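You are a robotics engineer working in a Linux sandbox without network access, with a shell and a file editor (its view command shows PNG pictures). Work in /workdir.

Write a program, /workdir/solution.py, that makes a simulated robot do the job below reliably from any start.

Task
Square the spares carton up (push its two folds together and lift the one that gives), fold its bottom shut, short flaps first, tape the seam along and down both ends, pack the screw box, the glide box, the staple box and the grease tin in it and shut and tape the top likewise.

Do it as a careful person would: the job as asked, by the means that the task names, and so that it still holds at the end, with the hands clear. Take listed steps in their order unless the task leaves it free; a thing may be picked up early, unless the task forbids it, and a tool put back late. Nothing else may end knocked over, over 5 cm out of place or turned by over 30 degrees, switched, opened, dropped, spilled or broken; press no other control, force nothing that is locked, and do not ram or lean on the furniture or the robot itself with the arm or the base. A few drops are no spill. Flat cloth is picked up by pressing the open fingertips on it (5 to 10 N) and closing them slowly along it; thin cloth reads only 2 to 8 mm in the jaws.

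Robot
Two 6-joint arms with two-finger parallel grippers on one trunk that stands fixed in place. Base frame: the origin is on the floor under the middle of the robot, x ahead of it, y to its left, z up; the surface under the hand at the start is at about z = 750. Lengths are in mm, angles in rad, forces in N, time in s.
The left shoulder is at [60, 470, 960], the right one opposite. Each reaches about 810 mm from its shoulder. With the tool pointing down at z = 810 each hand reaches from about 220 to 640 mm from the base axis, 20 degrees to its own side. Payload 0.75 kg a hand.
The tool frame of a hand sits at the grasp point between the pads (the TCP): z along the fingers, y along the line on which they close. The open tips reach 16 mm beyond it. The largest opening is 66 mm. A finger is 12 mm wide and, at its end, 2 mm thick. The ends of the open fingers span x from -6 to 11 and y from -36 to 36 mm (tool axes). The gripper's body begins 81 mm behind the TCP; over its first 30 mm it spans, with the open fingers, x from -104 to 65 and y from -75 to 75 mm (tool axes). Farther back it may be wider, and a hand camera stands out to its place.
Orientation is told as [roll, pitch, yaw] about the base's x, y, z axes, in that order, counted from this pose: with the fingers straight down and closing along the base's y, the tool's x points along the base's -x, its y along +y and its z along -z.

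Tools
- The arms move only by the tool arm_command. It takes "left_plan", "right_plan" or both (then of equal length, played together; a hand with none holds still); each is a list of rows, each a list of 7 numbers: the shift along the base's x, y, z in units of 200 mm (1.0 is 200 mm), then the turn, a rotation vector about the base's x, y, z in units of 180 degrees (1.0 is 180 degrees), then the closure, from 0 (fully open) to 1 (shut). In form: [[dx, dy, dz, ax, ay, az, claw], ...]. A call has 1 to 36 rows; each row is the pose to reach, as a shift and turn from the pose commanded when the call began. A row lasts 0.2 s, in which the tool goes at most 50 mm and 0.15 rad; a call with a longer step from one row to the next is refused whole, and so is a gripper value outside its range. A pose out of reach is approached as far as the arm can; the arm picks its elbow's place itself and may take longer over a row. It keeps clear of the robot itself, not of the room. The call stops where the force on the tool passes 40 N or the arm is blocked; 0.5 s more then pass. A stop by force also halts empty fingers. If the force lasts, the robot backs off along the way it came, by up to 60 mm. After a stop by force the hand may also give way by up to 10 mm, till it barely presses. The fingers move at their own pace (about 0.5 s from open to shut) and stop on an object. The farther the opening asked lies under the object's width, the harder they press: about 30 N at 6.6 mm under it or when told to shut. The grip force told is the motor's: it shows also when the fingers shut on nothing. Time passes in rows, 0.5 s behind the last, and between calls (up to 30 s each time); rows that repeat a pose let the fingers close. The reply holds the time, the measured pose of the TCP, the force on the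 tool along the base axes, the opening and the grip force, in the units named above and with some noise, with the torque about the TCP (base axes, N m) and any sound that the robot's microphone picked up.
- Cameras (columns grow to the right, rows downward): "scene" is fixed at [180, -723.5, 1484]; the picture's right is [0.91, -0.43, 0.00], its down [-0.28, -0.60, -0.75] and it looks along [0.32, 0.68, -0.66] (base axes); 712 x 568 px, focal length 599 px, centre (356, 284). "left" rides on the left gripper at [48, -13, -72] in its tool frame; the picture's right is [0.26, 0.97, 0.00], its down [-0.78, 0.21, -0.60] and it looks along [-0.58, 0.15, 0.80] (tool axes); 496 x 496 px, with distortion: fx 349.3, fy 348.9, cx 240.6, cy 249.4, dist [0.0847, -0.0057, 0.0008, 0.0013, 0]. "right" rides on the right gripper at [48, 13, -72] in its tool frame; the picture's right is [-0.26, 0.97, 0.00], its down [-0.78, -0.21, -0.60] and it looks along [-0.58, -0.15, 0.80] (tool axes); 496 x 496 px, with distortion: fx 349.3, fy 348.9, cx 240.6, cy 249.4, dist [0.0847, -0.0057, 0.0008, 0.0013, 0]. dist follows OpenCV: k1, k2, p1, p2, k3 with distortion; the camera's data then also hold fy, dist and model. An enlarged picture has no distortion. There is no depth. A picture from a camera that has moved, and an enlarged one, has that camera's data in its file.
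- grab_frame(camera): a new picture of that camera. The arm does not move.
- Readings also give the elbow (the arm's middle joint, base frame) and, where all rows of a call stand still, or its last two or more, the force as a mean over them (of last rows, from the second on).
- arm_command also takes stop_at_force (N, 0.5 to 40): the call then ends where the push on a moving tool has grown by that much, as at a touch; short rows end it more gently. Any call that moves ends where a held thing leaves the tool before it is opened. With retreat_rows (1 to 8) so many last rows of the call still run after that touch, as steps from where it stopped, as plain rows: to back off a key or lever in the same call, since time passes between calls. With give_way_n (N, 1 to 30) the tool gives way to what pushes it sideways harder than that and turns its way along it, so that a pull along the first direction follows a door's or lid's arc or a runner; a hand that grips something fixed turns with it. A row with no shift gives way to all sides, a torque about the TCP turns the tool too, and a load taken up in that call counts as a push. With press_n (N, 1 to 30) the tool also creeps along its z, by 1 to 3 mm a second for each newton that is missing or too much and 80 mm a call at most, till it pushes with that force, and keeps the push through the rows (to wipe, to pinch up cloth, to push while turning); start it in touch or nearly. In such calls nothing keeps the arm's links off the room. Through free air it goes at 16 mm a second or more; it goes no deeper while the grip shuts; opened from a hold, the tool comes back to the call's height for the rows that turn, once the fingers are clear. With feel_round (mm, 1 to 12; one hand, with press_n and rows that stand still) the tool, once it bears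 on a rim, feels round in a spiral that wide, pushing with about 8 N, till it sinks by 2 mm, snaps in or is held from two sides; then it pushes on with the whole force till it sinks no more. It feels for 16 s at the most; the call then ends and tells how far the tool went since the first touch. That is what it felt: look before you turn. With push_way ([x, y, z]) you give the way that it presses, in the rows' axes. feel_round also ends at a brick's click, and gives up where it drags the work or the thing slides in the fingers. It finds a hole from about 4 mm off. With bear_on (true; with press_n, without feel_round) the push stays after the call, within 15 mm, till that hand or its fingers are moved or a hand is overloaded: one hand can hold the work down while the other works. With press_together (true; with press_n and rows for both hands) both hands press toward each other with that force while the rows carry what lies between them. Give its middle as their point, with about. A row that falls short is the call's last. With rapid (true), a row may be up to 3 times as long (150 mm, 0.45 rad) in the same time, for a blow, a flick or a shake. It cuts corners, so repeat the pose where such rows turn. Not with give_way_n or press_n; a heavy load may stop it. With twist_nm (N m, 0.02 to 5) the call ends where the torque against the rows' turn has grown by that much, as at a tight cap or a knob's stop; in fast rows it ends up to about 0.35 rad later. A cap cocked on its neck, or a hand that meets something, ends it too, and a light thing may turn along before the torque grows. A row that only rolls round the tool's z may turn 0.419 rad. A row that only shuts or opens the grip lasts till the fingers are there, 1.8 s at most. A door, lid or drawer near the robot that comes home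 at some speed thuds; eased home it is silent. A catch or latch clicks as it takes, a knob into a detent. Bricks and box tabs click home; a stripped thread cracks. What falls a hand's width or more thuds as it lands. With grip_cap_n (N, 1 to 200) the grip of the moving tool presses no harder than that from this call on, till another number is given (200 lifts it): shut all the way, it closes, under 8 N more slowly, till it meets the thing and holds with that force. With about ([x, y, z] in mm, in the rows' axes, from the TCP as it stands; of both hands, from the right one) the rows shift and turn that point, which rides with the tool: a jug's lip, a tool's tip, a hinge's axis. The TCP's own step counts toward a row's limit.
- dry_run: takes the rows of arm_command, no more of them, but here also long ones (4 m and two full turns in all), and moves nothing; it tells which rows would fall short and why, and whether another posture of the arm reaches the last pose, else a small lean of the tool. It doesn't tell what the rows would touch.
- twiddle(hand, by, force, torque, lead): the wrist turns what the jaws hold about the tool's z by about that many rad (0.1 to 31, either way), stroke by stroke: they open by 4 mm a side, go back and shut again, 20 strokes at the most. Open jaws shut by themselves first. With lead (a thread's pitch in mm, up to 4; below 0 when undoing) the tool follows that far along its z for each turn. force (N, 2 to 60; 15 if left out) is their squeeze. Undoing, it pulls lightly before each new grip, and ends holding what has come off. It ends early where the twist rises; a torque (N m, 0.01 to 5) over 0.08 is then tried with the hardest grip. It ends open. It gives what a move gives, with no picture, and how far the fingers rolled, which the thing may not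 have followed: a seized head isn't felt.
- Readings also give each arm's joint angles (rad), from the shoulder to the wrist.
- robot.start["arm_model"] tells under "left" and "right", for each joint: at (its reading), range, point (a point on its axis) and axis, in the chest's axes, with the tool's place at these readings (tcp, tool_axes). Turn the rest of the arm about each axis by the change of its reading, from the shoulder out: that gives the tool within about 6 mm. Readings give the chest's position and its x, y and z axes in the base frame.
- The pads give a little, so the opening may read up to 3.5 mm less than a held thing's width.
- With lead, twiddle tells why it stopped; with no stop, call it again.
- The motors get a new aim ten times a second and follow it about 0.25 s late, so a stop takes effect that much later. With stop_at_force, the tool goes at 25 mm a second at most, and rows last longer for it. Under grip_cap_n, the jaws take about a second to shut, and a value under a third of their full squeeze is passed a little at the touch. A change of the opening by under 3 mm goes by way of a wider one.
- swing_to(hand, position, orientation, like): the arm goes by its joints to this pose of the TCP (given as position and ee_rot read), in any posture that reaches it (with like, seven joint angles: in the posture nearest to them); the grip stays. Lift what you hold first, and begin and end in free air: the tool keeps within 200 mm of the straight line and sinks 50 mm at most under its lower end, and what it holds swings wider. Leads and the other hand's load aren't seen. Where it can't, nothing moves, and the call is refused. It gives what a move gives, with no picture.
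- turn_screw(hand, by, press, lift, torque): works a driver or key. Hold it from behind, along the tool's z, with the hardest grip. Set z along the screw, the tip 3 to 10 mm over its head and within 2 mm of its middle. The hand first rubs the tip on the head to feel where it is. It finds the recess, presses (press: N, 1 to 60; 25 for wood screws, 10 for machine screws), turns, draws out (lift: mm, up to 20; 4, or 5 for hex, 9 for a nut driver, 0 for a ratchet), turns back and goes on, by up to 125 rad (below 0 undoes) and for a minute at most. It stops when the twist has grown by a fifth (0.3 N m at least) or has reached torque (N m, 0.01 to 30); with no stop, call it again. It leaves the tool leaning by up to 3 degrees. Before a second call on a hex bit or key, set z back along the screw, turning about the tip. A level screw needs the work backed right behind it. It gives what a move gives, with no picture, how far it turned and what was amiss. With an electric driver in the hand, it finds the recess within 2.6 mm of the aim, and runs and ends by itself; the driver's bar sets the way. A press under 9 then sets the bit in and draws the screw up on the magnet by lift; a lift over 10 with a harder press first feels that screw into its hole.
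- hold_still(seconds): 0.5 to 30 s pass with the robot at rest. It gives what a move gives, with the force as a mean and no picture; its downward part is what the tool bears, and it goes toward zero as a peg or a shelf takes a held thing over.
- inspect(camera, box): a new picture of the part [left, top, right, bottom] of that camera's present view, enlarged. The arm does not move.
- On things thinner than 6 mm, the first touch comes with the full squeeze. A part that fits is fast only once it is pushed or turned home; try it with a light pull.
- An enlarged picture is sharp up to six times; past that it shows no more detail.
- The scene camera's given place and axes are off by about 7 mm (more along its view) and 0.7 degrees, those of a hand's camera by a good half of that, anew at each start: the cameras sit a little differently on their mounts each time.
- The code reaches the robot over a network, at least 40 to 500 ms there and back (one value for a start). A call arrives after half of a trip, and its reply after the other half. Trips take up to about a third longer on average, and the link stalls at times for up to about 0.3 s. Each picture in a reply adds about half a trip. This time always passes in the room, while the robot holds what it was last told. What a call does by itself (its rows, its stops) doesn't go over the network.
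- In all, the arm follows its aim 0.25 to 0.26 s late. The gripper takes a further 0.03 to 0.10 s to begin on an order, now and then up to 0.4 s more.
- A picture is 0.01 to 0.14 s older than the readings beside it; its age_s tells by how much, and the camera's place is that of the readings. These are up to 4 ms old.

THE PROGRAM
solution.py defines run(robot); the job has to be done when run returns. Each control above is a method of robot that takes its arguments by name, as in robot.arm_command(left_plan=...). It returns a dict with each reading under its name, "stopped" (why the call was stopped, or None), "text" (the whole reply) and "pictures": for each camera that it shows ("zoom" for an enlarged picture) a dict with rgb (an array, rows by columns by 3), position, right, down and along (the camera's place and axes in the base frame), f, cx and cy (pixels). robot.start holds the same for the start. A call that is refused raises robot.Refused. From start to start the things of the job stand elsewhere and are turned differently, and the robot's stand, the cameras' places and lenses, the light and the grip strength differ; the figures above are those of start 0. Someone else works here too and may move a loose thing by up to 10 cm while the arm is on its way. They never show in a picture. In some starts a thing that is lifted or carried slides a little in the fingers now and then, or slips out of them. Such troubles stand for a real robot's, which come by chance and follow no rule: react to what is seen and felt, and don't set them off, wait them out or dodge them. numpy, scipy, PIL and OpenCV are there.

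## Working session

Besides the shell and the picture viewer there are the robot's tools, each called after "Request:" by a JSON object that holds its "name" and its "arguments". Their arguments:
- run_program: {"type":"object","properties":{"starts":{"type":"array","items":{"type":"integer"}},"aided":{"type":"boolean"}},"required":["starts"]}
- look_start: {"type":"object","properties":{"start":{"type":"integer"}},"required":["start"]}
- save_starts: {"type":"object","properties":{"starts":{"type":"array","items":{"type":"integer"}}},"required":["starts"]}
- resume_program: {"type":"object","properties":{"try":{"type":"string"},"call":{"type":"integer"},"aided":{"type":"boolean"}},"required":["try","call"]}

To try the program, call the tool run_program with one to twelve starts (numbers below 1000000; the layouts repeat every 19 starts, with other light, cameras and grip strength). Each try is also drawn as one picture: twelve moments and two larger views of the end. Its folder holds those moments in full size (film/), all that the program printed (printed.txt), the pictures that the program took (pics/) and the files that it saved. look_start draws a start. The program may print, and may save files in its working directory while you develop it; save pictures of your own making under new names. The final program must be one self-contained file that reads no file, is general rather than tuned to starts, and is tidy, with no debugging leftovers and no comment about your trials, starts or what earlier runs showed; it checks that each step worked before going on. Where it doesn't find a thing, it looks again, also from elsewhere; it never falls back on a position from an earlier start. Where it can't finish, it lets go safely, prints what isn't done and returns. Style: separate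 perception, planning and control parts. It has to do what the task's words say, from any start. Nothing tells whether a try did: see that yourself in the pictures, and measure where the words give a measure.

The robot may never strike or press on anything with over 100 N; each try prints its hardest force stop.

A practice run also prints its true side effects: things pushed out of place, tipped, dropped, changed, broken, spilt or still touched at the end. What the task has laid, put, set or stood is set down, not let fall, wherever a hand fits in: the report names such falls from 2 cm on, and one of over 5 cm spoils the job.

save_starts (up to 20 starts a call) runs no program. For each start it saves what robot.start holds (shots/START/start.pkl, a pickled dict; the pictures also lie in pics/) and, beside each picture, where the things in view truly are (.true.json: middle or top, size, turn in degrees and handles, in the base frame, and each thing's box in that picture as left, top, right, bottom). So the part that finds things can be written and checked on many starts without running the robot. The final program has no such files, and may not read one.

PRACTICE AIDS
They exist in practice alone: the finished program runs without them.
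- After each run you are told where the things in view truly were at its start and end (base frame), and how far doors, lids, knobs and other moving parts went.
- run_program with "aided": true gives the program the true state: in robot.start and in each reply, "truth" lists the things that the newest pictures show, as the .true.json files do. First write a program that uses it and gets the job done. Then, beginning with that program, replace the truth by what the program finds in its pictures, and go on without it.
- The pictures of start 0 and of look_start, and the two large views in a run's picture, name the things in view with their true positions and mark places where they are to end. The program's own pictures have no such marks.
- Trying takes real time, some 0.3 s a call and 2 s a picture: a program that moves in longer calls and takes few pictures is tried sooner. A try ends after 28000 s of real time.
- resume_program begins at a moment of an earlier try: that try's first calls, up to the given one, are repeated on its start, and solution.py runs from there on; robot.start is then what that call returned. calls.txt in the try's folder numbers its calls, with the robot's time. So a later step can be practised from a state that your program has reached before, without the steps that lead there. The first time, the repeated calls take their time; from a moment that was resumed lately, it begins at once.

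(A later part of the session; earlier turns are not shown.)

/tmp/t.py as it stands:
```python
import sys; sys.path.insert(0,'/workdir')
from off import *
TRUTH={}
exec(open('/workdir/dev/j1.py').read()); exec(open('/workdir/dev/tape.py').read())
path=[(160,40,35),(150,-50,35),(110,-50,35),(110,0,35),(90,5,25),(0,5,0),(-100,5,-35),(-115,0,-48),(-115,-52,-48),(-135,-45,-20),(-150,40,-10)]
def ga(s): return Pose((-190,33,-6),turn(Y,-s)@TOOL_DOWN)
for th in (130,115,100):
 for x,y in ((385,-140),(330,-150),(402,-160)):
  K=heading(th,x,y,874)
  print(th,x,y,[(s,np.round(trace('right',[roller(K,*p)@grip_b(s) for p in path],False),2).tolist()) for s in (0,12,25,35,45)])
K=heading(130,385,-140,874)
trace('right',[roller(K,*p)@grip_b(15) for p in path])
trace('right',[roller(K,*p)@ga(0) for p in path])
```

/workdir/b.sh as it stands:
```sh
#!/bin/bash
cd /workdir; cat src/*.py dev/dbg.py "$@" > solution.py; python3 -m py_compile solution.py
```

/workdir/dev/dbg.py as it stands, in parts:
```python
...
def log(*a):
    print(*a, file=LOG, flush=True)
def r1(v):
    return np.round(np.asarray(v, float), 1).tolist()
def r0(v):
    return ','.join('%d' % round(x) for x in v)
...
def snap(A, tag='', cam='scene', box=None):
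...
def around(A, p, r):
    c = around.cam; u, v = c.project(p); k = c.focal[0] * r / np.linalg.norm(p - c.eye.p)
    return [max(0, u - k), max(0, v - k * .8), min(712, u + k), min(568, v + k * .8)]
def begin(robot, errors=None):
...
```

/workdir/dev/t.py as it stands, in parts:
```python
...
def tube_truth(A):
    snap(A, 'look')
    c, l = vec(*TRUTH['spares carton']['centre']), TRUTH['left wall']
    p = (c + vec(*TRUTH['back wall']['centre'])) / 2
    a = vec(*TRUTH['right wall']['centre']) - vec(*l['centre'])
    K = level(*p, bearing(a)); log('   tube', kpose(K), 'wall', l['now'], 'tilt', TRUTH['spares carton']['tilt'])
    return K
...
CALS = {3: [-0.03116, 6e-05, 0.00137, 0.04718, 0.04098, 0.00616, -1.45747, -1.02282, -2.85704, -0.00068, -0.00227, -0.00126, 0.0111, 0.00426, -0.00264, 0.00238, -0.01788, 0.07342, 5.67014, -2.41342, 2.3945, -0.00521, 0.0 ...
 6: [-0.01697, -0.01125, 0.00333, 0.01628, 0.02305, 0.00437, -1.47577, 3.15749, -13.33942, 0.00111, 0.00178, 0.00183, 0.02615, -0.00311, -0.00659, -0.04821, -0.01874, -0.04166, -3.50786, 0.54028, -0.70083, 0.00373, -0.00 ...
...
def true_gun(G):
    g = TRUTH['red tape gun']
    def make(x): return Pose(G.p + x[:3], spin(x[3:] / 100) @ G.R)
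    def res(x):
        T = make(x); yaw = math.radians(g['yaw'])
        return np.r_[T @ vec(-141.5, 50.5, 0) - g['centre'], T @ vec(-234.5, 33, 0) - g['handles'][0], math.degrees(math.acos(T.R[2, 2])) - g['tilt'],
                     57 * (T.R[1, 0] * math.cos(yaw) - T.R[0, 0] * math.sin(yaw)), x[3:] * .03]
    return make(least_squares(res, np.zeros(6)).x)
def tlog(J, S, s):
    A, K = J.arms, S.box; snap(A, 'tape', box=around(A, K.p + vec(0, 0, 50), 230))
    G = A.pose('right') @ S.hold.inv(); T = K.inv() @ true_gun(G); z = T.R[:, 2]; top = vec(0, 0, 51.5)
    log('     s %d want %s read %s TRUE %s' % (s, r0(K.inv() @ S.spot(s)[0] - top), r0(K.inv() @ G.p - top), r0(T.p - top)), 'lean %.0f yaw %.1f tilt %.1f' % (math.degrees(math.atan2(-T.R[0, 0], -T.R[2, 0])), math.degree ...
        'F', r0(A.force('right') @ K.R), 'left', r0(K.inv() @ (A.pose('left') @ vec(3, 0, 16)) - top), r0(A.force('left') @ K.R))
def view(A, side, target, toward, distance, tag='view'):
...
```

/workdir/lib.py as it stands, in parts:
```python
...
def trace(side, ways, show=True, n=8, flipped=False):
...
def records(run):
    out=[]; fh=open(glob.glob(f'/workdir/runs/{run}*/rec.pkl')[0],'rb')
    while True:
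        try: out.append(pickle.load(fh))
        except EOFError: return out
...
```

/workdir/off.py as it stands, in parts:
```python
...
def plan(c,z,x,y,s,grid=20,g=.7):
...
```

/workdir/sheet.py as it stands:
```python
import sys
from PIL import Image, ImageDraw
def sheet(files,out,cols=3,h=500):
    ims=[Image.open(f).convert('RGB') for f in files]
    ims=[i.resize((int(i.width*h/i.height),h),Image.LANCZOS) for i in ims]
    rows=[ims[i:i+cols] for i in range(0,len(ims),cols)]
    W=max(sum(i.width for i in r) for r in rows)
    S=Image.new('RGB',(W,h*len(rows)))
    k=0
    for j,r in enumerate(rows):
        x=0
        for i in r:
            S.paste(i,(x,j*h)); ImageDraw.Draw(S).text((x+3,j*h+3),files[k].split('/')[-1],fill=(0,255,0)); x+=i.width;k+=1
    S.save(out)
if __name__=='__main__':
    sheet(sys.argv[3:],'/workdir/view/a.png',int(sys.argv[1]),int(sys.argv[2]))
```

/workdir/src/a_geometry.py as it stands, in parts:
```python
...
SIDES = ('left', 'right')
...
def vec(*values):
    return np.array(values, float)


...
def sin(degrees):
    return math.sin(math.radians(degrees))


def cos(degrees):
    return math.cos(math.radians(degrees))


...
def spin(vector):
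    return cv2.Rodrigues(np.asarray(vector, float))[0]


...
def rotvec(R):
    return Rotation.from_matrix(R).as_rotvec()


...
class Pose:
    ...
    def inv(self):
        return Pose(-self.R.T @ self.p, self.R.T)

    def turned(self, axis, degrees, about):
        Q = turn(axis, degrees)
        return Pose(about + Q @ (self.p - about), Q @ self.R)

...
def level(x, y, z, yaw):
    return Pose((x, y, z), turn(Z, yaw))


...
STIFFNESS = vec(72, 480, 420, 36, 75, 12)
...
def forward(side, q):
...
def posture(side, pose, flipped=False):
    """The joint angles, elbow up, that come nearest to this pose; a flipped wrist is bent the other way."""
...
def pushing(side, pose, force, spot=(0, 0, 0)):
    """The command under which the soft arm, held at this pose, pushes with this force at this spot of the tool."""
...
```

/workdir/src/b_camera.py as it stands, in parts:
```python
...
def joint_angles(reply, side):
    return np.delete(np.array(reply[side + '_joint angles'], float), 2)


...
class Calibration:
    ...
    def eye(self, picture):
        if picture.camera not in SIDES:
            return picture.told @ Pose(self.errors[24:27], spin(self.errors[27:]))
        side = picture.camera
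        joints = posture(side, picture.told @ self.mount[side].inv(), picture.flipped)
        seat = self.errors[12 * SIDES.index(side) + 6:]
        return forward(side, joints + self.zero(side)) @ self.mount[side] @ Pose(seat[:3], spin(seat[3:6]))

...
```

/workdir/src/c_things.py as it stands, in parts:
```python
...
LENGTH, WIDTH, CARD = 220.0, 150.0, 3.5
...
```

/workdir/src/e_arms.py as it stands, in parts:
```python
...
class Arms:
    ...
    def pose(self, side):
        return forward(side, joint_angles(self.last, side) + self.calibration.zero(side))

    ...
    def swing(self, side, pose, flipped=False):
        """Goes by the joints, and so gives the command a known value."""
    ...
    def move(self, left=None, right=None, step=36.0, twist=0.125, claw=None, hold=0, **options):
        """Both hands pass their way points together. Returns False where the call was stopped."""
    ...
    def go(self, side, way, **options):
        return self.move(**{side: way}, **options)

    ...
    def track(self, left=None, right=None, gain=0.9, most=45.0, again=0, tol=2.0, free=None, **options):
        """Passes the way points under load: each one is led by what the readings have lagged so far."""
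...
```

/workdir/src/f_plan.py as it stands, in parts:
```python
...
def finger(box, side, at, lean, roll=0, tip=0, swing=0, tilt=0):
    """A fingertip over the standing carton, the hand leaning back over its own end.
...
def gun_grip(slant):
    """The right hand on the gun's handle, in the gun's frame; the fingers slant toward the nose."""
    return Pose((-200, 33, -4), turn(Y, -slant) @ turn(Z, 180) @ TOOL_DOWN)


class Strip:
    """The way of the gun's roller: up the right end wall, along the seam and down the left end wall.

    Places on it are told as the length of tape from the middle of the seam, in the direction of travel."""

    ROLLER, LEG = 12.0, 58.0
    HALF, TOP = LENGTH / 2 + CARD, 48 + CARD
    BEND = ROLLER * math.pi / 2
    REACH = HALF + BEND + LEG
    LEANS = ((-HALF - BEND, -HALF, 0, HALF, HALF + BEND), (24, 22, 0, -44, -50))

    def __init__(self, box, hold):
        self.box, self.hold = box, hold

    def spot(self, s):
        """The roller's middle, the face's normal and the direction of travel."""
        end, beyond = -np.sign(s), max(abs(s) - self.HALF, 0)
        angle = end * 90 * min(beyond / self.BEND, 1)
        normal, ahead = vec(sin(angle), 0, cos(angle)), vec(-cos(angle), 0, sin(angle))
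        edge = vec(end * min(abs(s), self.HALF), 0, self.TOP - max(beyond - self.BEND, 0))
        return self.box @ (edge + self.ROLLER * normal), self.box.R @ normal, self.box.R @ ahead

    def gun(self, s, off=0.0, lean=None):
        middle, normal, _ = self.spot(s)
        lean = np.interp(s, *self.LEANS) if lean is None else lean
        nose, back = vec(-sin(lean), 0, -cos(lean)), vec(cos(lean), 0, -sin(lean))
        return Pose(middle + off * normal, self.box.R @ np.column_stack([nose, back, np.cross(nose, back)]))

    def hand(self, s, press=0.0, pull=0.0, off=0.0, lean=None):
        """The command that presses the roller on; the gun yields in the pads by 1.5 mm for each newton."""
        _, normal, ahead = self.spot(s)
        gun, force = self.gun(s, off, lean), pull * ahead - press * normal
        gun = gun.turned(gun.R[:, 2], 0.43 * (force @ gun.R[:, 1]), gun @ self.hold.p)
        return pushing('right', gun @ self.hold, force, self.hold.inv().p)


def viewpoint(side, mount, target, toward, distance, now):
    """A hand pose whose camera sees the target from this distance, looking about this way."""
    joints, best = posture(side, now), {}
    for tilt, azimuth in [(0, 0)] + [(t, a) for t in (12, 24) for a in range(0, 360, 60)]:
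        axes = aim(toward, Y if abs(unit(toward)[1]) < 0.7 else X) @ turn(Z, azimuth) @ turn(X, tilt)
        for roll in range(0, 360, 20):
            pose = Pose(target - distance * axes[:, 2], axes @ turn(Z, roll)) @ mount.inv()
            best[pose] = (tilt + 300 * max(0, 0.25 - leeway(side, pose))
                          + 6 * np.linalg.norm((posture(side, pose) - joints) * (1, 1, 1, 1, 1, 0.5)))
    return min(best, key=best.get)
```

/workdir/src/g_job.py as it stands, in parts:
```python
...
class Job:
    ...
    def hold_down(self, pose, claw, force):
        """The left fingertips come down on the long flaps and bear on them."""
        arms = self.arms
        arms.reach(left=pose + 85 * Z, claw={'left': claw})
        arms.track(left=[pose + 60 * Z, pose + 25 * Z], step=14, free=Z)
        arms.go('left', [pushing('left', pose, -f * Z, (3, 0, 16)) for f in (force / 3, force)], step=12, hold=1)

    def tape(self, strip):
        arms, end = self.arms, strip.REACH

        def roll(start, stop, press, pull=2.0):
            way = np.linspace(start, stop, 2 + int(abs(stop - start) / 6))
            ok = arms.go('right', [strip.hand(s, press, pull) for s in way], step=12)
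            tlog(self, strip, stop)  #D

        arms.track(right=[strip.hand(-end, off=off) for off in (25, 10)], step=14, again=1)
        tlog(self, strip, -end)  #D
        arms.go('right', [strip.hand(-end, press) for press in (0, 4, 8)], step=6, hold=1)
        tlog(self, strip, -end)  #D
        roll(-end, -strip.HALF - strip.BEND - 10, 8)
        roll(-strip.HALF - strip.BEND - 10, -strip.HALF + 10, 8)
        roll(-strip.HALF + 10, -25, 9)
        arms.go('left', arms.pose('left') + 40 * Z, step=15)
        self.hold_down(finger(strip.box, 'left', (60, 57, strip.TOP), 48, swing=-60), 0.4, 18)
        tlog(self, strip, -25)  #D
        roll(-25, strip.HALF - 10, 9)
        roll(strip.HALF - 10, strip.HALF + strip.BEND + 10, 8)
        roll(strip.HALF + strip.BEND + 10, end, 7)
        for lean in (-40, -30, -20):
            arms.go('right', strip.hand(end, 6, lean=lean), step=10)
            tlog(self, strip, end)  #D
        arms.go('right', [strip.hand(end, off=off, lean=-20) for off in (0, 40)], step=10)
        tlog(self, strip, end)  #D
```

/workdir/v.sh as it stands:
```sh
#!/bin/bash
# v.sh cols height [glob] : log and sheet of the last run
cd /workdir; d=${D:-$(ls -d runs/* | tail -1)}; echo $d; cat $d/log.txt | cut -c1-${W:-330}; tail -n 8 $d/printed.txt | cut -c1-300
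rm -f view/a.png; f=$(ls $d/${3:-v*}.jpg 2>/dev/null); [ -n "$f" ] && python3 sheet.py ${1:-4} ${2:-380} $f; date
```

View /workdir/view/a.png

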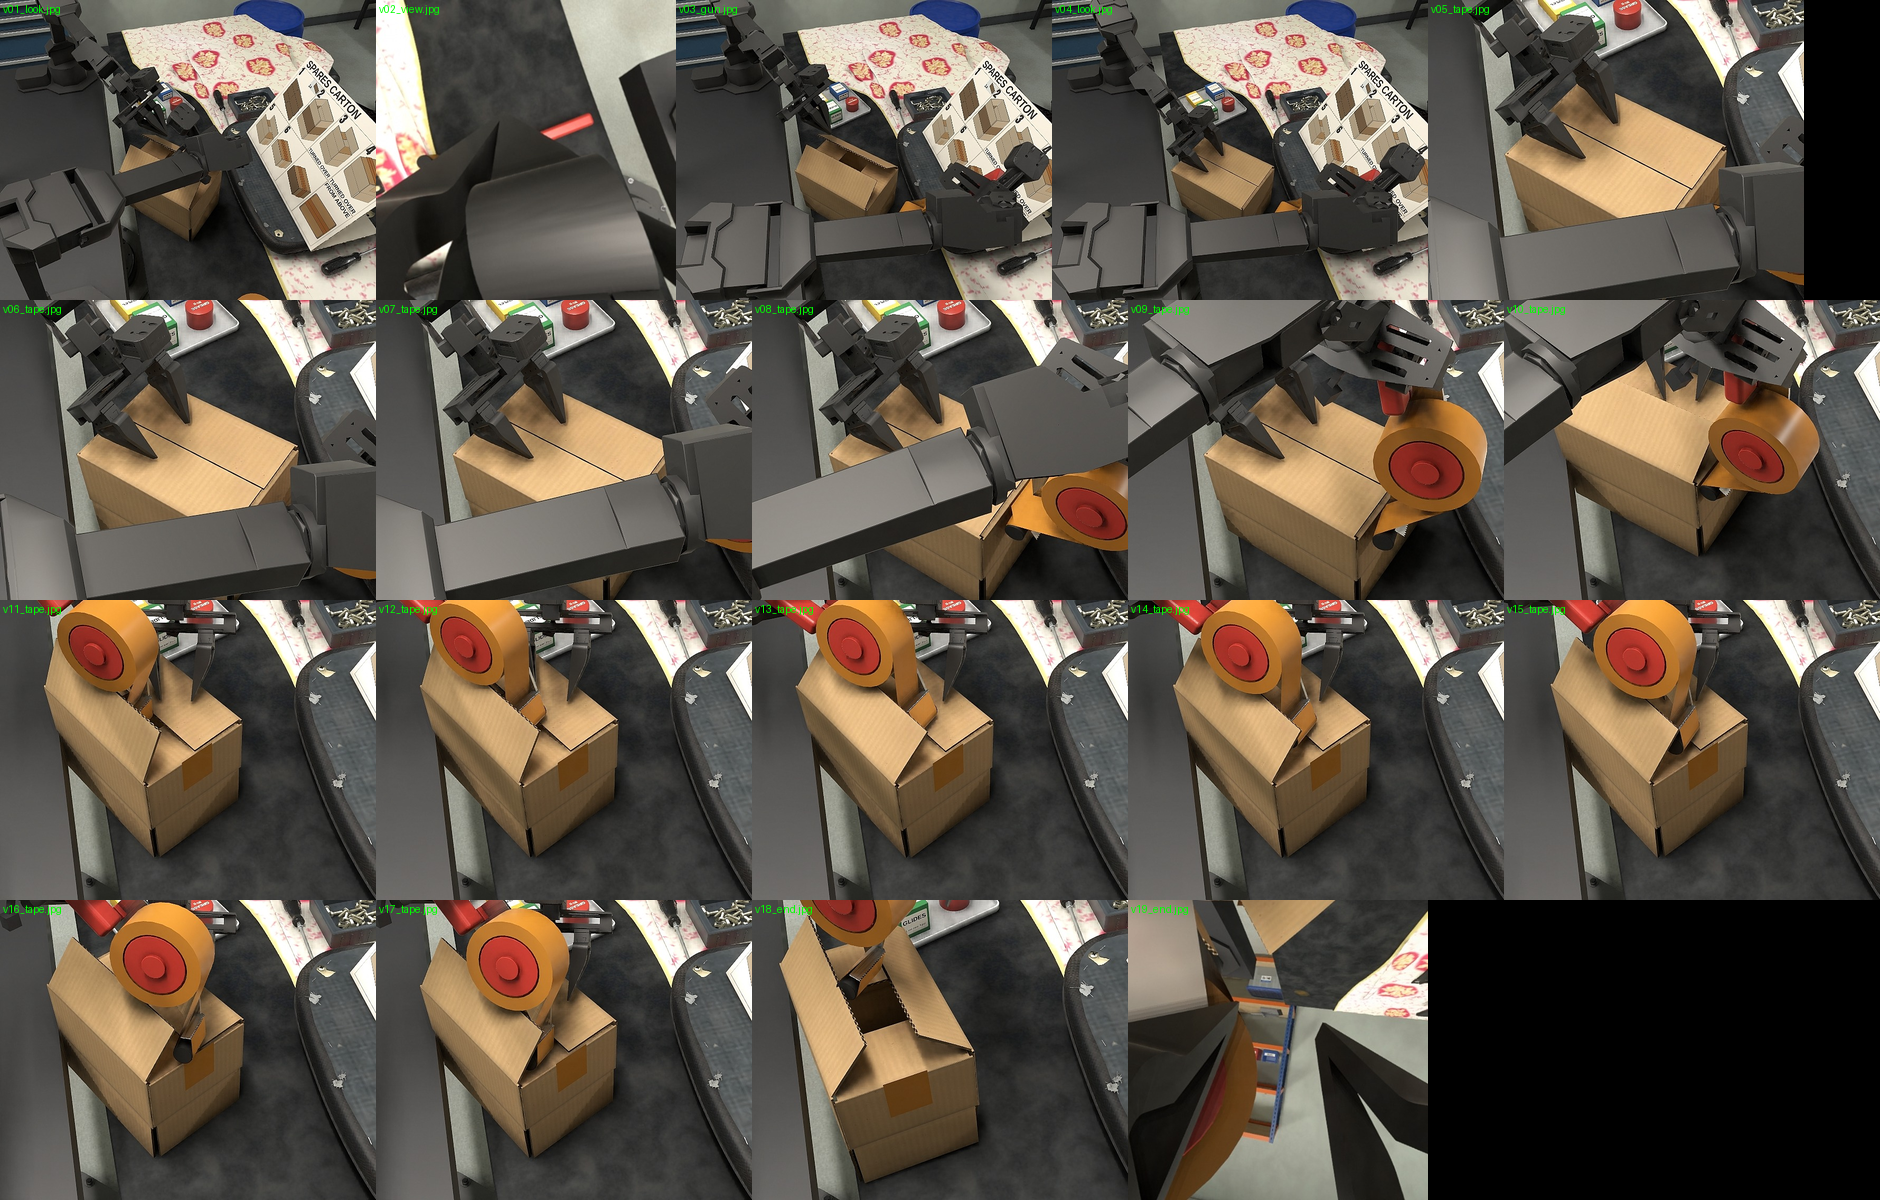

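```bash
cd /workdir; ls runs/048*/ | head -40; cat runs/048*/log.txt | cut -c1-180 | head -50; python3 - <<'E'
exec(open('lib.py').read()); 
src=open('dev/t.py').read(); TRUTH={}; exec(src)
R=records('060'); H=None
cal=np.array(CALS[3]); zero=cal[12:18]
for name,k,r,sent,err in R:
    if name=='arm_command' or name=='swing_to': last=r; cmd=Pose(*sent['right']); plan=k.get('right_plan')
    if name=='arm_command' and plan and not r['stopped']:
        row=np.array(plan[-1]); C=Pose(cmd.p+200*row[:3],spin(math.pi*row[3:6])@cmd.R)
    T={t['name']:t for t in r.get('truth',[])}
    if name=='inspect' and 'red tape gun' in T:
        TRUTH.update(T); q=joint_angles(last,'right'); P=forward('right',q+zero)
        G=true_gun(P@gun_grip(48).inv())
        if H is None: H=G.inv()@P
        d=(P@H.inv()).inv()@G
        tau=(posture('right',C)-q)*STIFFNESS
        J=np.array([(forward('right',q+zero+1e-4*e).p-P.p)/0.1 for e in np.eye(6)]); Jr=np.array([rotvec(forward('right',q+zero+1e-4*e).R@P.R.T)/1e-4 for e in np.eye(6)])
        w=np.linalg.solve(np.c_[J,Jr],tau)
        print('rot',np.degrees(rotvec(d.R)).round(1),'grip shift',(d@H.p-H.p).round(1),'tau',tau.round(2),'F',(w[:3]@G.R).round(1),'M',(w[3:]@G.R).round(2),'read M',np.array(last['right_moment'])@G.R,last['right_opening'])
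E
```

```text
calls.txt
film
film.png
log.txt
pics
printed.txt
solution.py
v01_begin.jpg
v02_go.jpg
v03_go.jpg
v04_go.jpg
v05_go.jpg
v06_go.jpg
v07_go.jpg
v08_cam.jpg
v09_go.jpg
v10_cam.jpg
v11_side.jpg
v12_go.jpg
v13_go.jpg
v14_go.jpg
v15_go.jpg
v16_go.jpg
v17_go.jpg
  snap 1 begin bbf=89 fbf=90 lbf=94 lw=89 rbf=92 | ton 332,-194,874 y-43 t90 | gun 580,-332,1052 y155 t85
386,-139,874 th137
(142, -58, 38) t=268.4 | r p=606,-330,1006 e=-3,1,-19 a=1.9 F=10,0,-9 o=22.0/32
  snap 2 go bbf=89 fbf=90 lbf=94 lw=89 rbf=92 | ton 332,-194,874 y-43 t90 | gun 577,-324,946 y145 t91
    TRUE roller 138,-24,-55 lean 40 yaw 9.2 tilt -0.9 read 141,-3,-60
(142, -60, 38) t=273.3 | r p=609,-331,1009 e=-2,1,-8 a=0.4 F=14,-1,-3 o=22.0/32
(95, -60, 38) t=276.4 | r p=584,-317,1007 e=6,-20,-12 a=2.4 F=20,-4,-5 o=22.2/32
  snap 3 go bbf=89 fbf=90 lbf=94 lw=89 rbf=92 | ton 332,-193,874 y-43 t90 | gun 560,-311,944 y137 t89
    TRUE roller 125,-5,-73 lean 33 yaw -1.4 tilt 1.0 read 119,-5,-64
      ~ 280.3 heard: rip
      ~ 281.8 heard: rip
(100, 5, 38) t=281.8 | r p=587,-306,1081 e=1,-9,0 a=2.0 F=-14,-2,-8 o=22.3/33
  snap 4 go bbf=89 fbf=90 lbf=94 lw=89 rbf=92 | ton 332,-193,874 y-43 t90 | gun 562,-299,1019 y137 t89
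    TRUE roller 116,5,5 lean 34 yaw -1.6 tilt 0.9 read 106,5,19
(108, 38, 32) t=285.6 | r p=578,-296,1111 e=4,2,-12 a=1.4 F=21,0,2 o=22.3/33
  snap 5 go bbf=89 fbf=90 lbf=94 lw=89 rbf=92 | ton 332,-193,874 y-43 t90 | gun 557,-296,1046 y140 t88
    TRUE roller 121,0,20 lean 28 yaw -0.6 tilt 2.1 read 107,1,34
(88, 36, 28) t=289.2 | r p=550,-276,1127 e=4,2,-9 a=1.3 F=19,0,2 o=22.3/33
  snap 6 go bbf=89 fbf=90 lbf=94 lw=89 rbf=92 | ton 332,-193,874 y-43 t90 | gun 534,-279,1060 y139 t89
    TRUE roller 102,-2,25 lean 23 yaw -0.3 tilt 1.0 read 89,-1,37
      ~ 292.9 heard: rip
(85, -12, 25) t=292.9 | r p=541,-269,1102 e=2,1,8 a=3.4 F=10,1,7 o=21.8/31
  snap 7 go bbf=90 fbf=90 lbf=94 lw=89 rbf=92 | ton 332,-193,874 y-43 t90 | gun 518,-269,1036 y142 t85
    TRUE roller 73,-6,11 lean 29 yaw -3.9 tilt 5.0 read 81,6,8
  snap 8 cam bbf=90 fbf=90 lbf=94 lw=89 rbf=92 | ton 332,-193,874 y-43 t90 | gun 518,-268,1036 y142 t85
      ~ 296.0 heard: rip
      ~ 298.2 heard: rip
      ~ 299.9 heard: rip
(25, -12, 8) t=299.9 | r p=457,-191,1134 e=1,2,13 a=2.2 F=8,3,9 o=21.8/31
  snap 9 go bbf=90 fbf=90 lbf=94 lw=89 | ton 332,-193,874 y-43 t90 | gun 449,-210,1066 y162 t84
    TRUE roller 18,-17,12 lean 11 yaw -3.9 tilt 5.9 read 28,0,10
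  snap 10 cam bbf=90 fbf=90 lbf=94 lw=89 | ton 332,-193,874 y-43 t90 | gun 449,-210,1066 y162 t84
      ! stopped stopped in row 5 (left hand): the force on the tool passed its limit at 40 N (the readings
hold t=308.8 | l p=374,-50,948 e=0,0,0 a=0.0 F=1,-1,0 o=0.0/0 stopped in row 5 (left hand): the force on the tool passed its limit at 40 N (the readings are from after the stop); t
    tips ['-64,49,61', '85,18,244']
  snap 11 side bbf=90 fbf=90 lbf=94 lw=89 | ton 333,-197,874 y-44 t90 | gun 445,-210,1066 y170 t81
      ~ 318.7 heard: snap
(-90, -12, -30) t=318.7 | r p=274,-19,1127 e=-2,2,10 a=1.3 F=0,-12,-6 o=21.7/30
  snap 12 go bbf=90 fbf=90 lbf=94 lw=89 | ton 334,-196,874 y-44 t90 | gun 299,-70,1083 y-57 t88
    TRUE roller -84,-19,11 lean -30 yaw -10.0 tilt 2.1 read -89,0,8
(-122, -10, -48) t=323.5 | r p=210,40,1092 e=-2,2,5 a=2.5 F=1,-9,-4 o=21.7/30
  snap 13 go bbf=90 fbf=90 lbf=94 lw=89 rbf=92 | ton 334,-196,874 y-44 t90 | gun 242,-18,1064 y-52 t93
    TRUE roller -120,-16,5 lean -46 yaw -11.5 tilt -2.9 read -124,1,3
(-100, -35, -48) t=327.4 | r p=226,29,1056 e=-4,3,12 a=3.0 F=-1,2,0 o=21.8/30
  snap 14 go bbf=90 fbf=90 lbf=94 lw=89 rbf=92 | ton 362,-215,874 y-38 t90 | gun 256,-30,1029 y-54 t93
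    TRUE roller -100,-18,-30 lean -47 yaw -13.6 tilt -3.0 read -105,2,-33
(-98, -62, -48) t=329.9 | r p=224,25,1026 e=-6,2,12 a=3.1 F=-2,3,0 o=21.7/30
  snap 15 go bbf=90 fbf=90 lbf=94 lw=89 rbf=92 | ton 364,-216,874 y-38 t90 | gun 255,-34,999 y-54 t92
    TRUE roller -98,-23,-59 lean -47 yaw -12.3 tilt -1.9 read -104,-4,-64
(-125, -55, -15) t=334.9 | r p=288,-27,1075 e=-2,6,0 a=1.5 F=3,14,-2 o=21.7/30
rot [-0.  0.  0.] grip shift [-0.  0. -0.] tau [  0.21 -19.28  -2.6    0.41  -0.62   0.11] F [ -2.9 -37.4  39.6] M [4.94 6.39 5.75] read M [-0.12 -0.29 -0.01] 22.0
rot [-0.6 -0.1  7.3] grip shift [ 3.1 -2.   0.3] tau [ 2.55 -3.89 -5.73  1.14  0.85  0.93] F [-19.7  -3.5 -14.5] M [ 0.16 -4.76 -0.65] read M [ 0.04 -0.01  1.32] 23.5
rot [-6.9 -2.6  9.8] grip shift [ 3.7 -2.6  1. ] tau [  2.5  -17.74  -8.17   0.93   1.12   1.  ] F [-24.9 -29.5  10.8] M [ 3.96 -2.13  2.9 ] read M [0.03 0.31 1.1 ] 24.2
rot [-5.9 -0.2  7.6] grip shift [ 3.8 -2.1  1.2] tau [  0.33 -17.02  -2.96   0.07  -0.98   0.05] F [ -0.8 -31.2  33.9] M [4.69 5.79 5.18] read M [-0.19 -0.12 -0.26] 23.6
rot [-14.9  -6.3  14. ] grip shift [ 7.1 -1.1  1.3] tau [  4.23 -14.49  -4.05   1.04  -0.23   1.7 ] F [-14.2 -27.8  24.7] M [5.19 1.61 2.6 ] read M [-0.23 -0.39  1.33] 27.8
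rot [-4.   2.6  6.4] grip shift [ 8.7 -1.9  2.1] tau [  0.7  -11.13  -6.15   0.25  -0.38   0.16] F [-18.7  -4.5  14.9] M [0.73 0.47 0.66] read M [-0.04  0.08  0.11] 22.5
rot [-9.   0.8  7.5] grip shift [13.  -2.4  0.2] tau [ 2.56  4.42 -9.98  0.84  0.79  0.87] F [-68.6 -16.3 -50. ] M [  2.59 -17.45   1.58] read M [-0.47  0.92  0.72] 23.2
rot [-7.7  0.3  7.1] grip shift [14.  -1.9 -0.9] tau [ 0.16 -4.02 -2.26  0.09  0.75  0.21] F [-4.8  6.3  2.1] M [-0.56 -1.03 -0.99] read M [-0.07  0.27  0.17] 22.6
rot [-10.1   0.6   9.6] grip shift [13.7 -0.5 -1.5] tau [0.33 4.59 2.72 2.01 0.63 1.8 ] F [  6.2 -12.9   4. ] M [ 1.86  0.21 -0.58] read M [-0.19  0.65  2.15] 24.3
rot [-11.2  -0.2  10.8] grip shift [13.5 -0.5 -0.7] tau [-0.54 -8.6   1.16  1.51 -0.86  1.56] F [30.4  5.7 30.6] M [-0.55  8.93 -3.18] read M [ 0.08 -0.29  2.18] 25.4
rot [-14.8  -1.9  12. ] grip shift [12.7  0.   1.1] tau [-0.94 -5.89  4.29  1.56 -0.83  1.64] F [35.  -1.9 33.1] M [ 0.37 10.06 -1.75] read M [-0.01 -0.53  2.05] 26.2
rot [-17.   -3.5  13.9] grip shift [12.7  0.3  2.2] tau [-1.28  0.47  5.09  1.91 -0.72  1.72] F [24.7 -8.8 15.1] M [ 1.3  6.  -0.9] read M [-0.09 -1.02  2.13] 28.6
rot [-16.7 -10.9  14.5] grip shift [10.4  2.4  4.9] tau [ -2.29 -32.17  32.81  -0.17  -0.04   1.74] F [211.2 -18.6 191.9] M [ 3.08 57.15  3.17] read M [-0.37 -0.53  0.44] 28.7
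rot [-4.5 -2.2 -2.1] grip shift [11.9 -0.9  5.6] tau [ 0.14 -1.24  0.77 -0.65 -0.73 -0.68] F [8.7 3.5 7.1] M [-0.97  3.04  0.34] read M [ 0.04  0.41 -0.19] 20.8
```

```bash
cd /workdir; python3 sheet.py 3 480 runs/048*/v0[679]_go.jpg runs/048*/v1[237]_go.jpg
```

```text
(no output)
```

View /workdir/view/a.png

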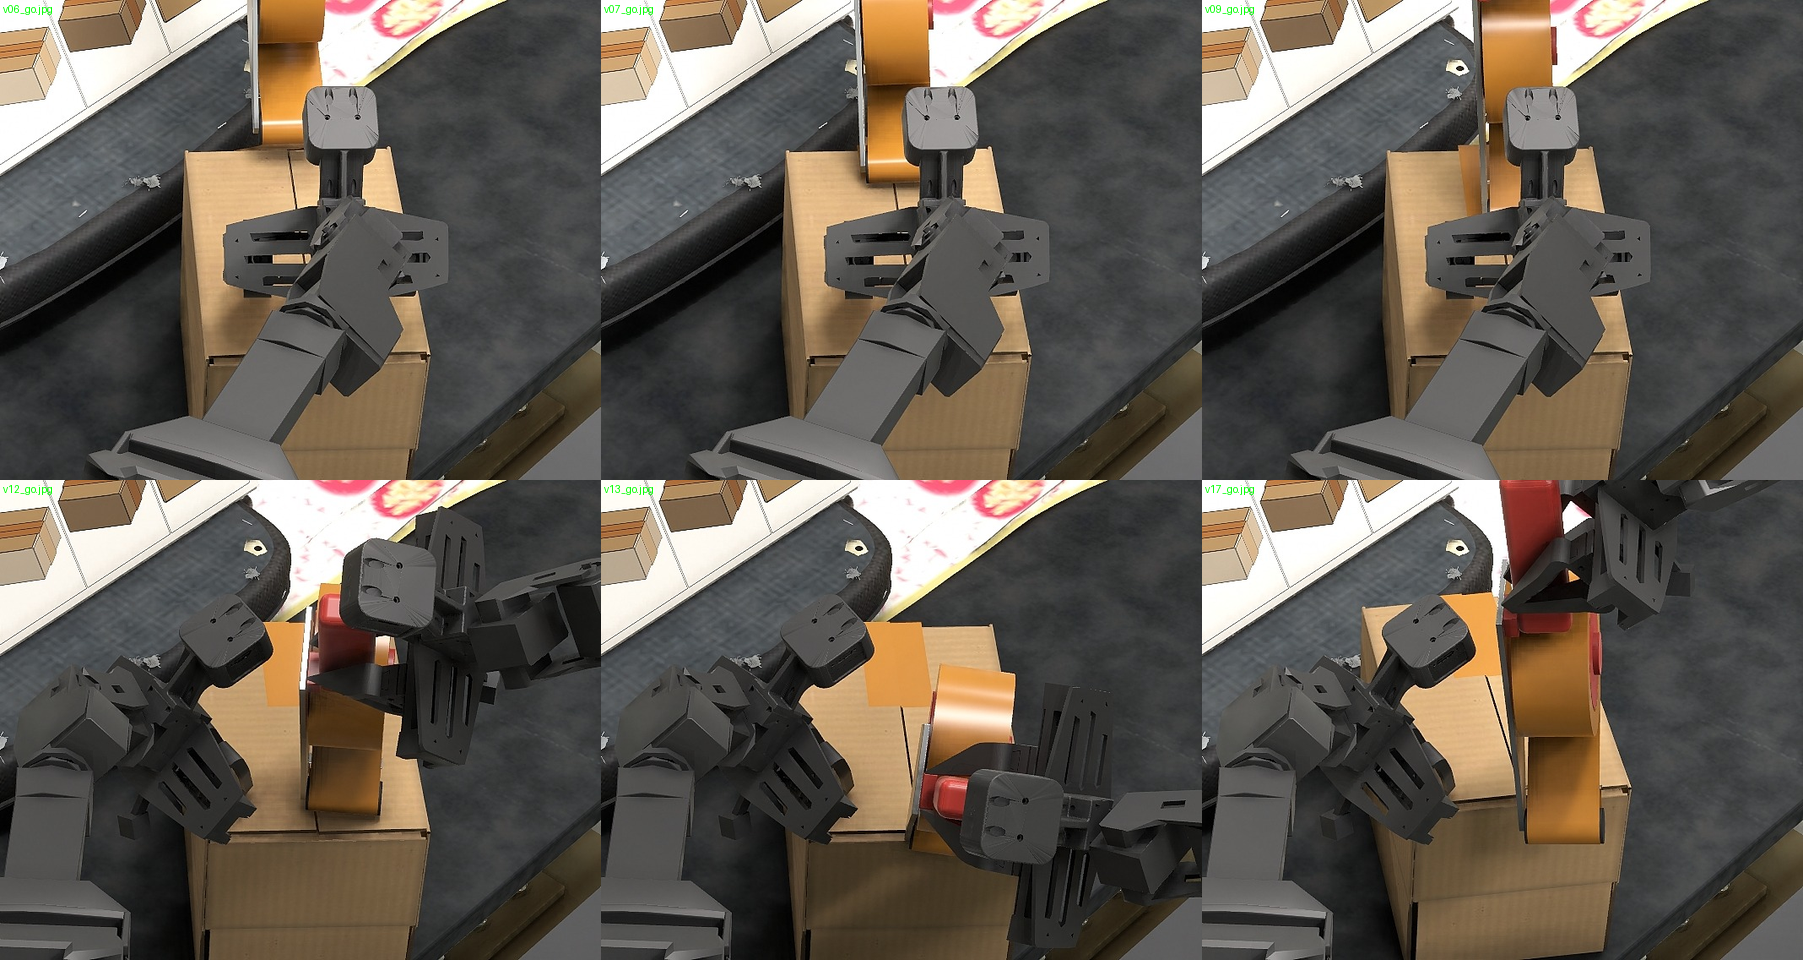

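```bash
cd /workdir; python3 - <<'E'
s=open('src/f_plan.py').read()
a=s.index('class Strip:'); b=s.index('def viewpoint')
s=s[:a]+'''class Strip:
    """The way of the gun's roller: up the right end wall, along the seam and down the left end wall.

    A way point holds the roller's place along the seam and over the top, the gun's lean toward the right end,
    and the roller's push along the seam and upward. At each corner the roller eases off and clears the edge."""

    TOP, WALL, LEG = 48 + CARD, LENGTH / 2 + CARD + 12, -58
    YIELD = 0.9  # degrees by which the gun turns between the pads for each newton on the roller

    START = (WALL, LEG, 24, 0, 0)
    UP = [START, (WALL, LEG, 24, -7, 0), (WALL, -20, 24, -7, 2), (WALL, 0, 24, -4, 2)]
    OVER = [UP[-1], (WALL - 2, 28, 20, -1, 2), (104, 28, 8, -2, 1), (96, 14, 4, -2, 0)]
    FIRST_HALF = [OVER[-1], (80, 12, 0, -3, -9), (25, 12, -9, -3, -9)]
    SECOND_HALF = [FIRST_HALF[-1], (-70, 12, -30, -3, -9), (-113, 12, -46, -3, -6)]
    ROUND = [SECOND_HALF[-1], (-WALL - 10, 4, -50, -2, -1), (-WALL - 10, -14, -52, 0, -2), (-WALL, -22, -52, 6, -2)]
    DOWN = [ROUND[-1], (-WALL, LEG, -52, 6, -2)]
    CUT = [DOWN[-1], (-WALL, LEG, -40, 6, 0), (-WALL, LEG, -25, 5, 0)]

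    def __init__(self, box, hold):
        self.box, self.hold = box, hold

    def gun(self, a, z, lean):
        nose, back = vec(-sin(lean), 0, -cos(lean)), vec(cos(lean), 0, -sin(lean))
        return self.box @ Pose((a, 0, self.TOP + z), np.column_stack([nose, back, np.cross(nose, back)]))

    def hand(self, a, z, lean, push=0.0, lift=0.0):
        gun, force = self.gun(a, z, lean), self.box.R @ vec(push, 0, lift)
        grip = gun @ self.hold.p
        gun = gun.turned(gun.R[:, 2], self.YIELD * np.cross(gun.p - grip, force) @ gun.R[:, 2] / 200, grip)
        return pushing('right', gun @ self.hold, force, self.hold.inv().p)

    def hands(self, way):
        way = np.array(way, float)
        return [self.hand(*point) for a, b in zip(way, way[1:])
                for point in np.linspace(a, b, 2 + int(np.linalg.norm((b - a) * (1, 1, 2.5, 4, 2)) / 8))[1:]]


'''+s[b:]
open('src/f_plan.py','w').write(s)
s=open('src/g_job.py').read()
a=s.index('    def tape(self')
s=s[:a]+'''    def tape(self, strip):
        arms = self.arms

        def roll(way):
            ok = arms.go('right', strip.hands(way), step=12)
            tlog(self, strip, way[-1])  #D

        arms.track(right=[strip.hand(strip.WALL + off, strip.LEG, 24) for off in (25, 10)], step=14, again=1)
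        roll(strip.UP[:2])
        roll(strip.UP[1:])
        roll(strip.OVER)
        roll(strip.FIRST_HALF[:2])
        roll(strip.FIRST_HALF[1:])
        arms.go('left', arms.pose('left') + 40 * Z, step=15)
        self.hold_down(finger(strip.box, 'left', (60, 57, strip.TOP), 48, swing=-60), 0.4, 18)
        roll(strip.SECOND_HALF[:2])
        roll(strip.SECOND_HALF[1:])
        roll(strip.ROUND)
        roll(strip.DOWN)
        roll(strip.CUT[:2])
        roll(strip.CUT[1:])
        roll([strip.CUT[-1], (-strip.WALL - 30, strip.LEG, -25, 0, 0)])


'''
open('src/g_job.py','w').write(s)
s=open('dev/t.py').read()
s=s.replace("log('     s %d want %s read %s TRUE %s' % (s, r0(K.inv() @ S.spot(s)[0] - top),","log('     want %s read %s TRUE %s' % (r0(s),").replace("'F', r0(A.force('right') @ K.R), 'left'","'F', r0(A.force('right') @ K.R), 'M', r1(A.last['right_moment'] @ G.R), 'slip', r0(np.degrees(rotvec(G.R.T @ K.R @ T.R))), 'left'")
s+='''def resync(A):
    for s in SIDES: A.swing(s, A.pose(s), A.flipped[s])
def hold_truth(A):
    snap(A, 'gun'); H = gun_grip(48); H2 = true_gun(A.pose('right') @ H.inv()).inv() @ A.pose('right'); log('H', r1(H2.p), r1(np.degrees(rotvec((H2 @ H.inv()).R)))); return H2
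'''
open('dev/t.py','w').write(s)
E
cat > dev/x1.py <<'E'
def run(robot):
    A = begin(robot, CALS[3]); J = Job(A, None); resync(A)
    K = tube_truth(A); S = Strip(K, hold_truth(A))
    J.hold_down(finger(K, 'left', (25, 0, S.TOP), 44), 0, 16)
    S.box = tube_truth(A)
    J.tape(S)
    A.move(A.pose('left') + 100 * Z, A.pose('right') + 130 * Z); snap(A, 'end', box=around(A, K.p + vec(0, 0, 50), 200))
E
./b.sh dev/t.py dev/x1.py && echo built; sed -n '104,128p' runs/060*/calls.txt | cut -c1-90; head -2 runs/060*/calls.txt | cut -c1-90;  python3 - <<'E'
exec(open('lib.py').read())
H=gun_grip(48)
for z in (874,799):
  for x in (330,402):
    for y in (-150,-200):
        K=level(x,y,z,-50); S=Strip(K,H)
        print(z,x,y,[trace('right',S.hands(w),False,1)[0].item() for w in (S.UP,S.OVER,S.FIRST_HALF,S.SECOND_HALF,S.ROUND,S.DOWN,S.CUT)])
print([len(S.hands(w)) for w in (S.UP,S.OVER,S.FIRST_HALF,S.SECOND_HALF,S.ROUND,S.DOWN,S.CUT)])
E
```

```text
built
104 196.2 s grab_frame
105 196.6 s grab_frame
106 197.0 s grab_frame
107 197.5 s grab_frame
108 198.9 s swing_to
109 201.6 s swing_to
110 201.9 s grab_frame
111 206.1 s swing_to
112 207.5 s arm_command
113 208.9 s arm_command
114 210.1 s arm_command
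115 214.6 s arm_command
116 219.2 s arm_command
117 220.8 s arm_command
118 222.7 s arm_command
119 229.2 s arm_command
120 231.6 s arm_command
121 233.4 s arm_command
122 233.6 s grab_frame
123 237.1 s arm_command
124 238.2 s arm_command
125 239.7 s arm_command
126 241.7 s arm_command
127 242.0 s grab_frame
128 243.7 s arm_command
1 0.2 s grab_frame
2 2.9 s swing_to
874 330 -150 [0.96, 0.87, 0.83, 0.5, 0.27, 0.41, 0.55]
874 330 -200 [0.88, 0.88, 0.84, 0.66, 0.53, 0.54, 0.6]
874 402 -150 [0.89, 0.8, 0.83, 0.51, 0.32, 0.46, 0.58]
874 402 -200 [0.84, 0.8, 0.82, 0.79, 0.66, 0.67, 0.73]
799 330 -150 [0.81, 0.63, 0.58, 0.64, 0.48, 0.43, 0.48]
799 330 -200 [0.92, 0.71, 0.59, 0.62, 0.62, 0.6, 0.65]
799 402 -150 [0.83, 0.69, 0.58, 0.6, 0.5, 0.45, 0.5]
799 402 -200 [0.82, 0.75, 0.57, 0.57, 0.67, 0.61, 0.66]
[12, 13, 12, 22, 11, 5, 9]
```

Request:
{"name": "resume_program", "arguments": {"try": "060_start3", "call": 121, "aided": true}}

```text
start 3: the program ran to its end; ended at 299 s after 45 calls; force stops 0; side effects: tape gun is still touched; picture: runs/061_start3/film.png
truly, at the start (base frame, mm): spares carton middle [350.0, -94.0, 752.0], turned -89.0 degrees; screw box middle [411.0, 369.0, 771.0], turned -161.0 degrees; spares carton inside top [308.0, -95.0, 828.0], turned -89.0 degrees; glide box middle [358.0, 240.0, 781.0], turned -161.0 degrees; staple box middle [324.0, 336.0, 768.0], turned -161.0 degrees; grease tin middle [445.0, 270.0, 774.0], turned -161.0 degrees; spares carton left bottom flap middle [267.0, -61.0, 758.0], turned to 0.0 degrees (shut 90.0, open 0.0); spares carton left wall middle [349.0, -59.0, 758.0], turned to 2.0 degrees (shut 90.0, open 0.0); spares carton front bottom flap middle [264.0, -96.0, 752.0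], turned to 0.0 degrees (shut 90.0, open 0.0); picking tray middle [384.0, 304.0, 757.0], turned -161.0 degrees; spares carton left top flap middle [431.0, -57.0, 758.0], turned to 0.0 degrees (shut 90.0, open 0.0); spares carton front top flap middle [436.0, -92.0, 752.0], turned to 0.0 degrees (shut 90.0, open 0.0); spares carton back bottom flap middle [268.0, -246.0, 761.0], turned to 0.0 degrees (shut 90.0, open 0.0); spares carton back wall middle [354.0, -244.0, 761.0], turned to 178.0 degrees (shut 90.0, open 0.0); spares carton right bottom flap middle [272.0, -281.0, 754.0], turned to -0.0 degrees (shut 90.0, open 0.0); spares carton right wall middle [355.0, -279.0, 754.0], turned to 2.0 degrees (shut 90.0, open 0.0)
truly, at the end (base frame, mm): spares carton middle [282.0, -204.0, 874.0], turned -47.0 degrees; screw box middle [411.0, 369.0, 771.0], turned -161.0 degrees; spares carton inside top [338.0, -152.0, 916.0], turned -47.0 degrees; glide box middle [358.0, 240.0, 781.0], turned -161.0 degrees; staple box middle [324.0, 336.0, 768.0], turned -161.0 degrees; grease tin middle [445.0, 270.0, 774.0], turned -161.0 degrees; red tape gun middle [213.0, -23.0, 1124.0], turned -67.0 degrees; spares carton back bottom flap middle [368.0, -127.0, 922.0], turned to 90.4 degrees (shut 90.0, open 0.0); spares carton left bottom flap middle [289.0, -98.0, 918.0], turned to 91.1 degrees (shut 90.0, open 0.0); spares carton front bottom flap middle [310.0, -178.0, 922.0], turned to 90.3 degrees (shut 90.0, open 0.0); spares carton back wall middle [396.0, -101.0, 874.0], turned to 90.8 degrees (shut 90.0, open 0.0); spares carton left wall middle [263.0, -70.0, 874.0], turned to 89.2 degrees (shut 90.0, open 0.0); spares carton right bottom flap middle [389.0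, -206.0, 917.0], turned to 91.4 degrees (shut 90.0, open 0.0); spares carton right wall middle [415.0, -234.0, 874.0], turned to 89.2 degrees (shut 90.0, open 0.0); spares carton back top flap middle [395.0, -102.0, 788.0], turned to 2.2 degrees (shut 90.0, open 0.0); spares carton front top flap middle [282.0, -204.0, 788.0], turned to 0.0 degrees (shut 90.0, open 0.0)
truly, parts that move: spares carton left bottom flap turns from 90 (shut) to 0 (open) degrees: 0 at the start, 0 to 91.1 on the way, 91.1 at the end; spares carton left wall turns from 90 (shut) to 0 (open) degrees: 2 at the start, 2 to 89.2 on the way, 89.2 at the end; spares carton front bottom flap turns from 90 (shut) to 0 (open) degrees: 0 at the start, 0 to 90.4 on the way, 90.3 at the end; spares carton left top flap turns from 90 (shut) to 0 (open) degrees: 0 at the start, 0 to 0 on the way, 0 at the end; spares carton front top flap turns from 90 (shut) to 0 (open) degrees: 0 at the start, -0.1 to 0.9 on the way, 0 at the end; spares carton back bottom flap turns from 90 (shut) to 0 (open) degrees: 0 at the start, 0 to 90.4 on the way, 90.4 at the end; spares carton back wall turns from 90 (shut) to 0 (open) degrees: 178 at the start, 90.8 to 178 on the way, 90.8 at the end; spares carton right bottom flap turns from 90 (shut) to 0 (open) degrees: -0 at the start, -0 to 91.4 on the way, 91.4 at the end
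```

```bash
cd /workdir; W=200 ./v.sh 6 270
```

```text
runs/061_start3
  snap 1 look bbf=47 fbf=47 lbf=91 rbf=90 | ton 281,-205,874 y-47 t90 | gun 522,-378,996 y135 t90
   tube 338,-154,874 yaw -48 wall 89.2 tilt 90
  snap 2 gun bbf=47 fbf=47 lbf=91 rbf=90 | ton 281,-205,874 y-47 t90 | gun 522,-378,995 y135 t90
H [-204.1, 31.1, -16.7] [2.8, -0.9, 0.6]
  snap 3 look bbf=90 fbf=90 lbf=91 rbf=90 | ton 282,-204,874 y-47 t90 | gun 521,-378,993 y136 t89
   tube 339,-152,874 yaw -47 wall 89.2 tilt 90
  snap 4 tape bbf=90 fbf=90 lbf=91 lw=89 rbf=90 | ton 282,-204,874 y-47 t90 | gun 494,-315,974 y134 t90
     want 126,-58,24,-7,0 read 104,0,-49 TRUE 125,1,-64 lean 22 yaw 1.2 tilt 0.1 F -2,-7,-7 M [0.1, 0.1, 1.6] slip 0,0,8 left -25,0,0 0,0,16
      ~ 253.3 heard: rip
  snap 5 tape bbf=90 fbf=90 lbf=91 lw=89 rbf=90 | ton 282,-204,874 y-47 t90 | gun 494,-315,1032 y138 t90
     want 126,0,24,-4,2 read 98,3,12 TRUE 127,-5,-7 lean 21 yaw 5.0 tilt 0.2 F 3,2,-10 M [0.0, 0.3, 0.4] slip -5,-2,10 left -25,0,0 0,-1,15
      ~ 258.2 heard: rip
  snap 6 tape bbf=90 fbf=90 lbf=91 rbf=90 | ton 282,-204,874 y-47 t90 | gun 437,-257,1070 y123 t91
     want 96,14,4,-2,0 read 71,-2,15 TRUE 75,5,11 lean 7 yaw -1.4 tilt -1.0 F 4,11,4 M [-0.1, -0.3, -0.3] slip 1,2,1 left -25,0,0 2,0,15
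      ~ 260.2 heard: rip
  snap 7 tape bbf=90 fbf=90 lbf=91 lw=89 rbf=90 | ton 282,-204,874 y-47 t90 | gun 417,-240,1074 y128 t90
     want 80,12,0,-3,-9 read 56,-4,14 TRUE 59,0,10 lean 3 yaw -1.9 tilt -0.1 F 3,8,10 M [-0.0, -0.2, -0.4] slip 1,1,1 left -25,0,0 2,-1,16
      ~ 263.2 heard: rip, rip
  snap 8 tape bbf=90 fbf=90 lbf=91 lw=89 rbf=91 | ton 282,-204,874 y-47 t90 | gun 364,-179,1079 y-47 t90
     want 25,12,-9,-3,-9 read -8,1,14 TRUE -7,2,10 lean -3 yaw -1.5 tilt -0.0 F 3,-5,2 M [-0.1, 0.2, -0.2] slip 0,0,0 left -25,0,0 2,0,15
      ~ 279.9 heard: rip, rip, rip, rip
  snap 9 tape bbf=90 fbf=90 lbf=91 lw=89 rbf=91 | ton 282,-203,874 y-47 t90 | gun 267,-76,1082 y-49 t89
     want -70,12,-30,-3,-9 read -102,-5,5 TRUE -77,-3,9 lean -31 yaw -1.0 tilt 0.9 F 6,-5,6 M [-0.2, 0.1, 0.9] slip 3,-1,7 left -60,59,0 6,-1,20
      ~ 283.7 heard: rip
  snap 10 tape bbf=90 fbf=90 lbf=91 lw=89 rbf=91 | ton 282,-203,874 y-47 t90 | gun 192,-9,1037 y-53 t90
     want -113,12,-46,-3,-6 read -166,-14,-28 TRUE -174,-13,-35 lean -32 yaw -5.5 tilt 0.1 F 9,-7,-6 M [-0.1, 0.2, -0.5] slip 4,-2,-3 left -60,59,0 5,0,21
  snap 11 tape bbf=90 fbf=90 lbf=91 lw=89 rbf=91 | ton 282,-203,874 y-47 t90 | gun 202,-7,1011 y-53 t91
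     want -126,-22,-52,6,-2 read -115,-5,-28 TRUE -128,-8,-46 lean -48 yaw -7.2 tilt -1.1 F -21,13,-4 M [-0.0, -0.1, -0.9] slip 5,-3,-6 left -60,59,0 3,0,20
  snap 12 tape bbf=90 fbf=90 lbf=91 lw=89 rbf=91 | ton 282,-203,874 y-47 t90 | gun 200,-9,975 y-56 t93
     want -126,-58,-52,6,-2 read -113,-4,-60 TRUE -130,-11,-83 lean -47 yaw -11.0 tilt -2.9 F -4,0,0 M [0.2, -0.1, -0.5] slip 9,-5,-7 left -61,59,-1 3,-1,20
      ~ 291.6 heard: snap
  snap 13 tape bbf=90 fbf=90 lbf=91 lw=89 rbf=91 | ton 282,-203,874 y-47 t90 | gun 210,-26,1000 y-55 t92
     want -126,-58,-40,6,0 read -112,-5,-50 TRUE -132,-13,-67 lean -38 yaw -10.7 tilt -2.0 F -20,10,-3 M [0.2, -0.0, -0.7] slip 9,-5,-7 left -61,59,-1 3,1,20
  snap 14 tape bbf=90 fbf=90 lbf=91 lw=89 rbf=91 | ton 282,-204,874 y-47 t90 | gun 227,-47,1017 y-58 t90
     want -126,-58,-25,5,0 read -120,-1,-47 TRUE -147,-12,-58 lean -22 yaw -11.1 tilt 0.0 F -19,8,3 M [0.2, 0.1, -0.8] slip 11,-6,-7 left -61,59,0 3,0,21
  snap 15 tape bbf=90 fbf=90 lbf=91 lw=89 rbf=91 | ton 282,-203,874 y-47 t90 | gun 214,-27,1003 y-66 t87
     want -156,-58,-25,0,0 read -158,-3,-65 TRUE -179,-14,-72 lean -19 yaw -11.4 tilt 2.9 F 9,-9,-7 M [-0.1, 0.4, -0.2] slip 9,-6,-6 left -61,59,0 2,-1,21
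  snap 16 end bbf=90 fbf=90 lbf=91 lw=89 rbf=91 | ton 282,-204,874 y-47 t90 | gun 213,-23,1124 y-67 t87
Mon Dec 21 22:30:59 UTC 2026
```

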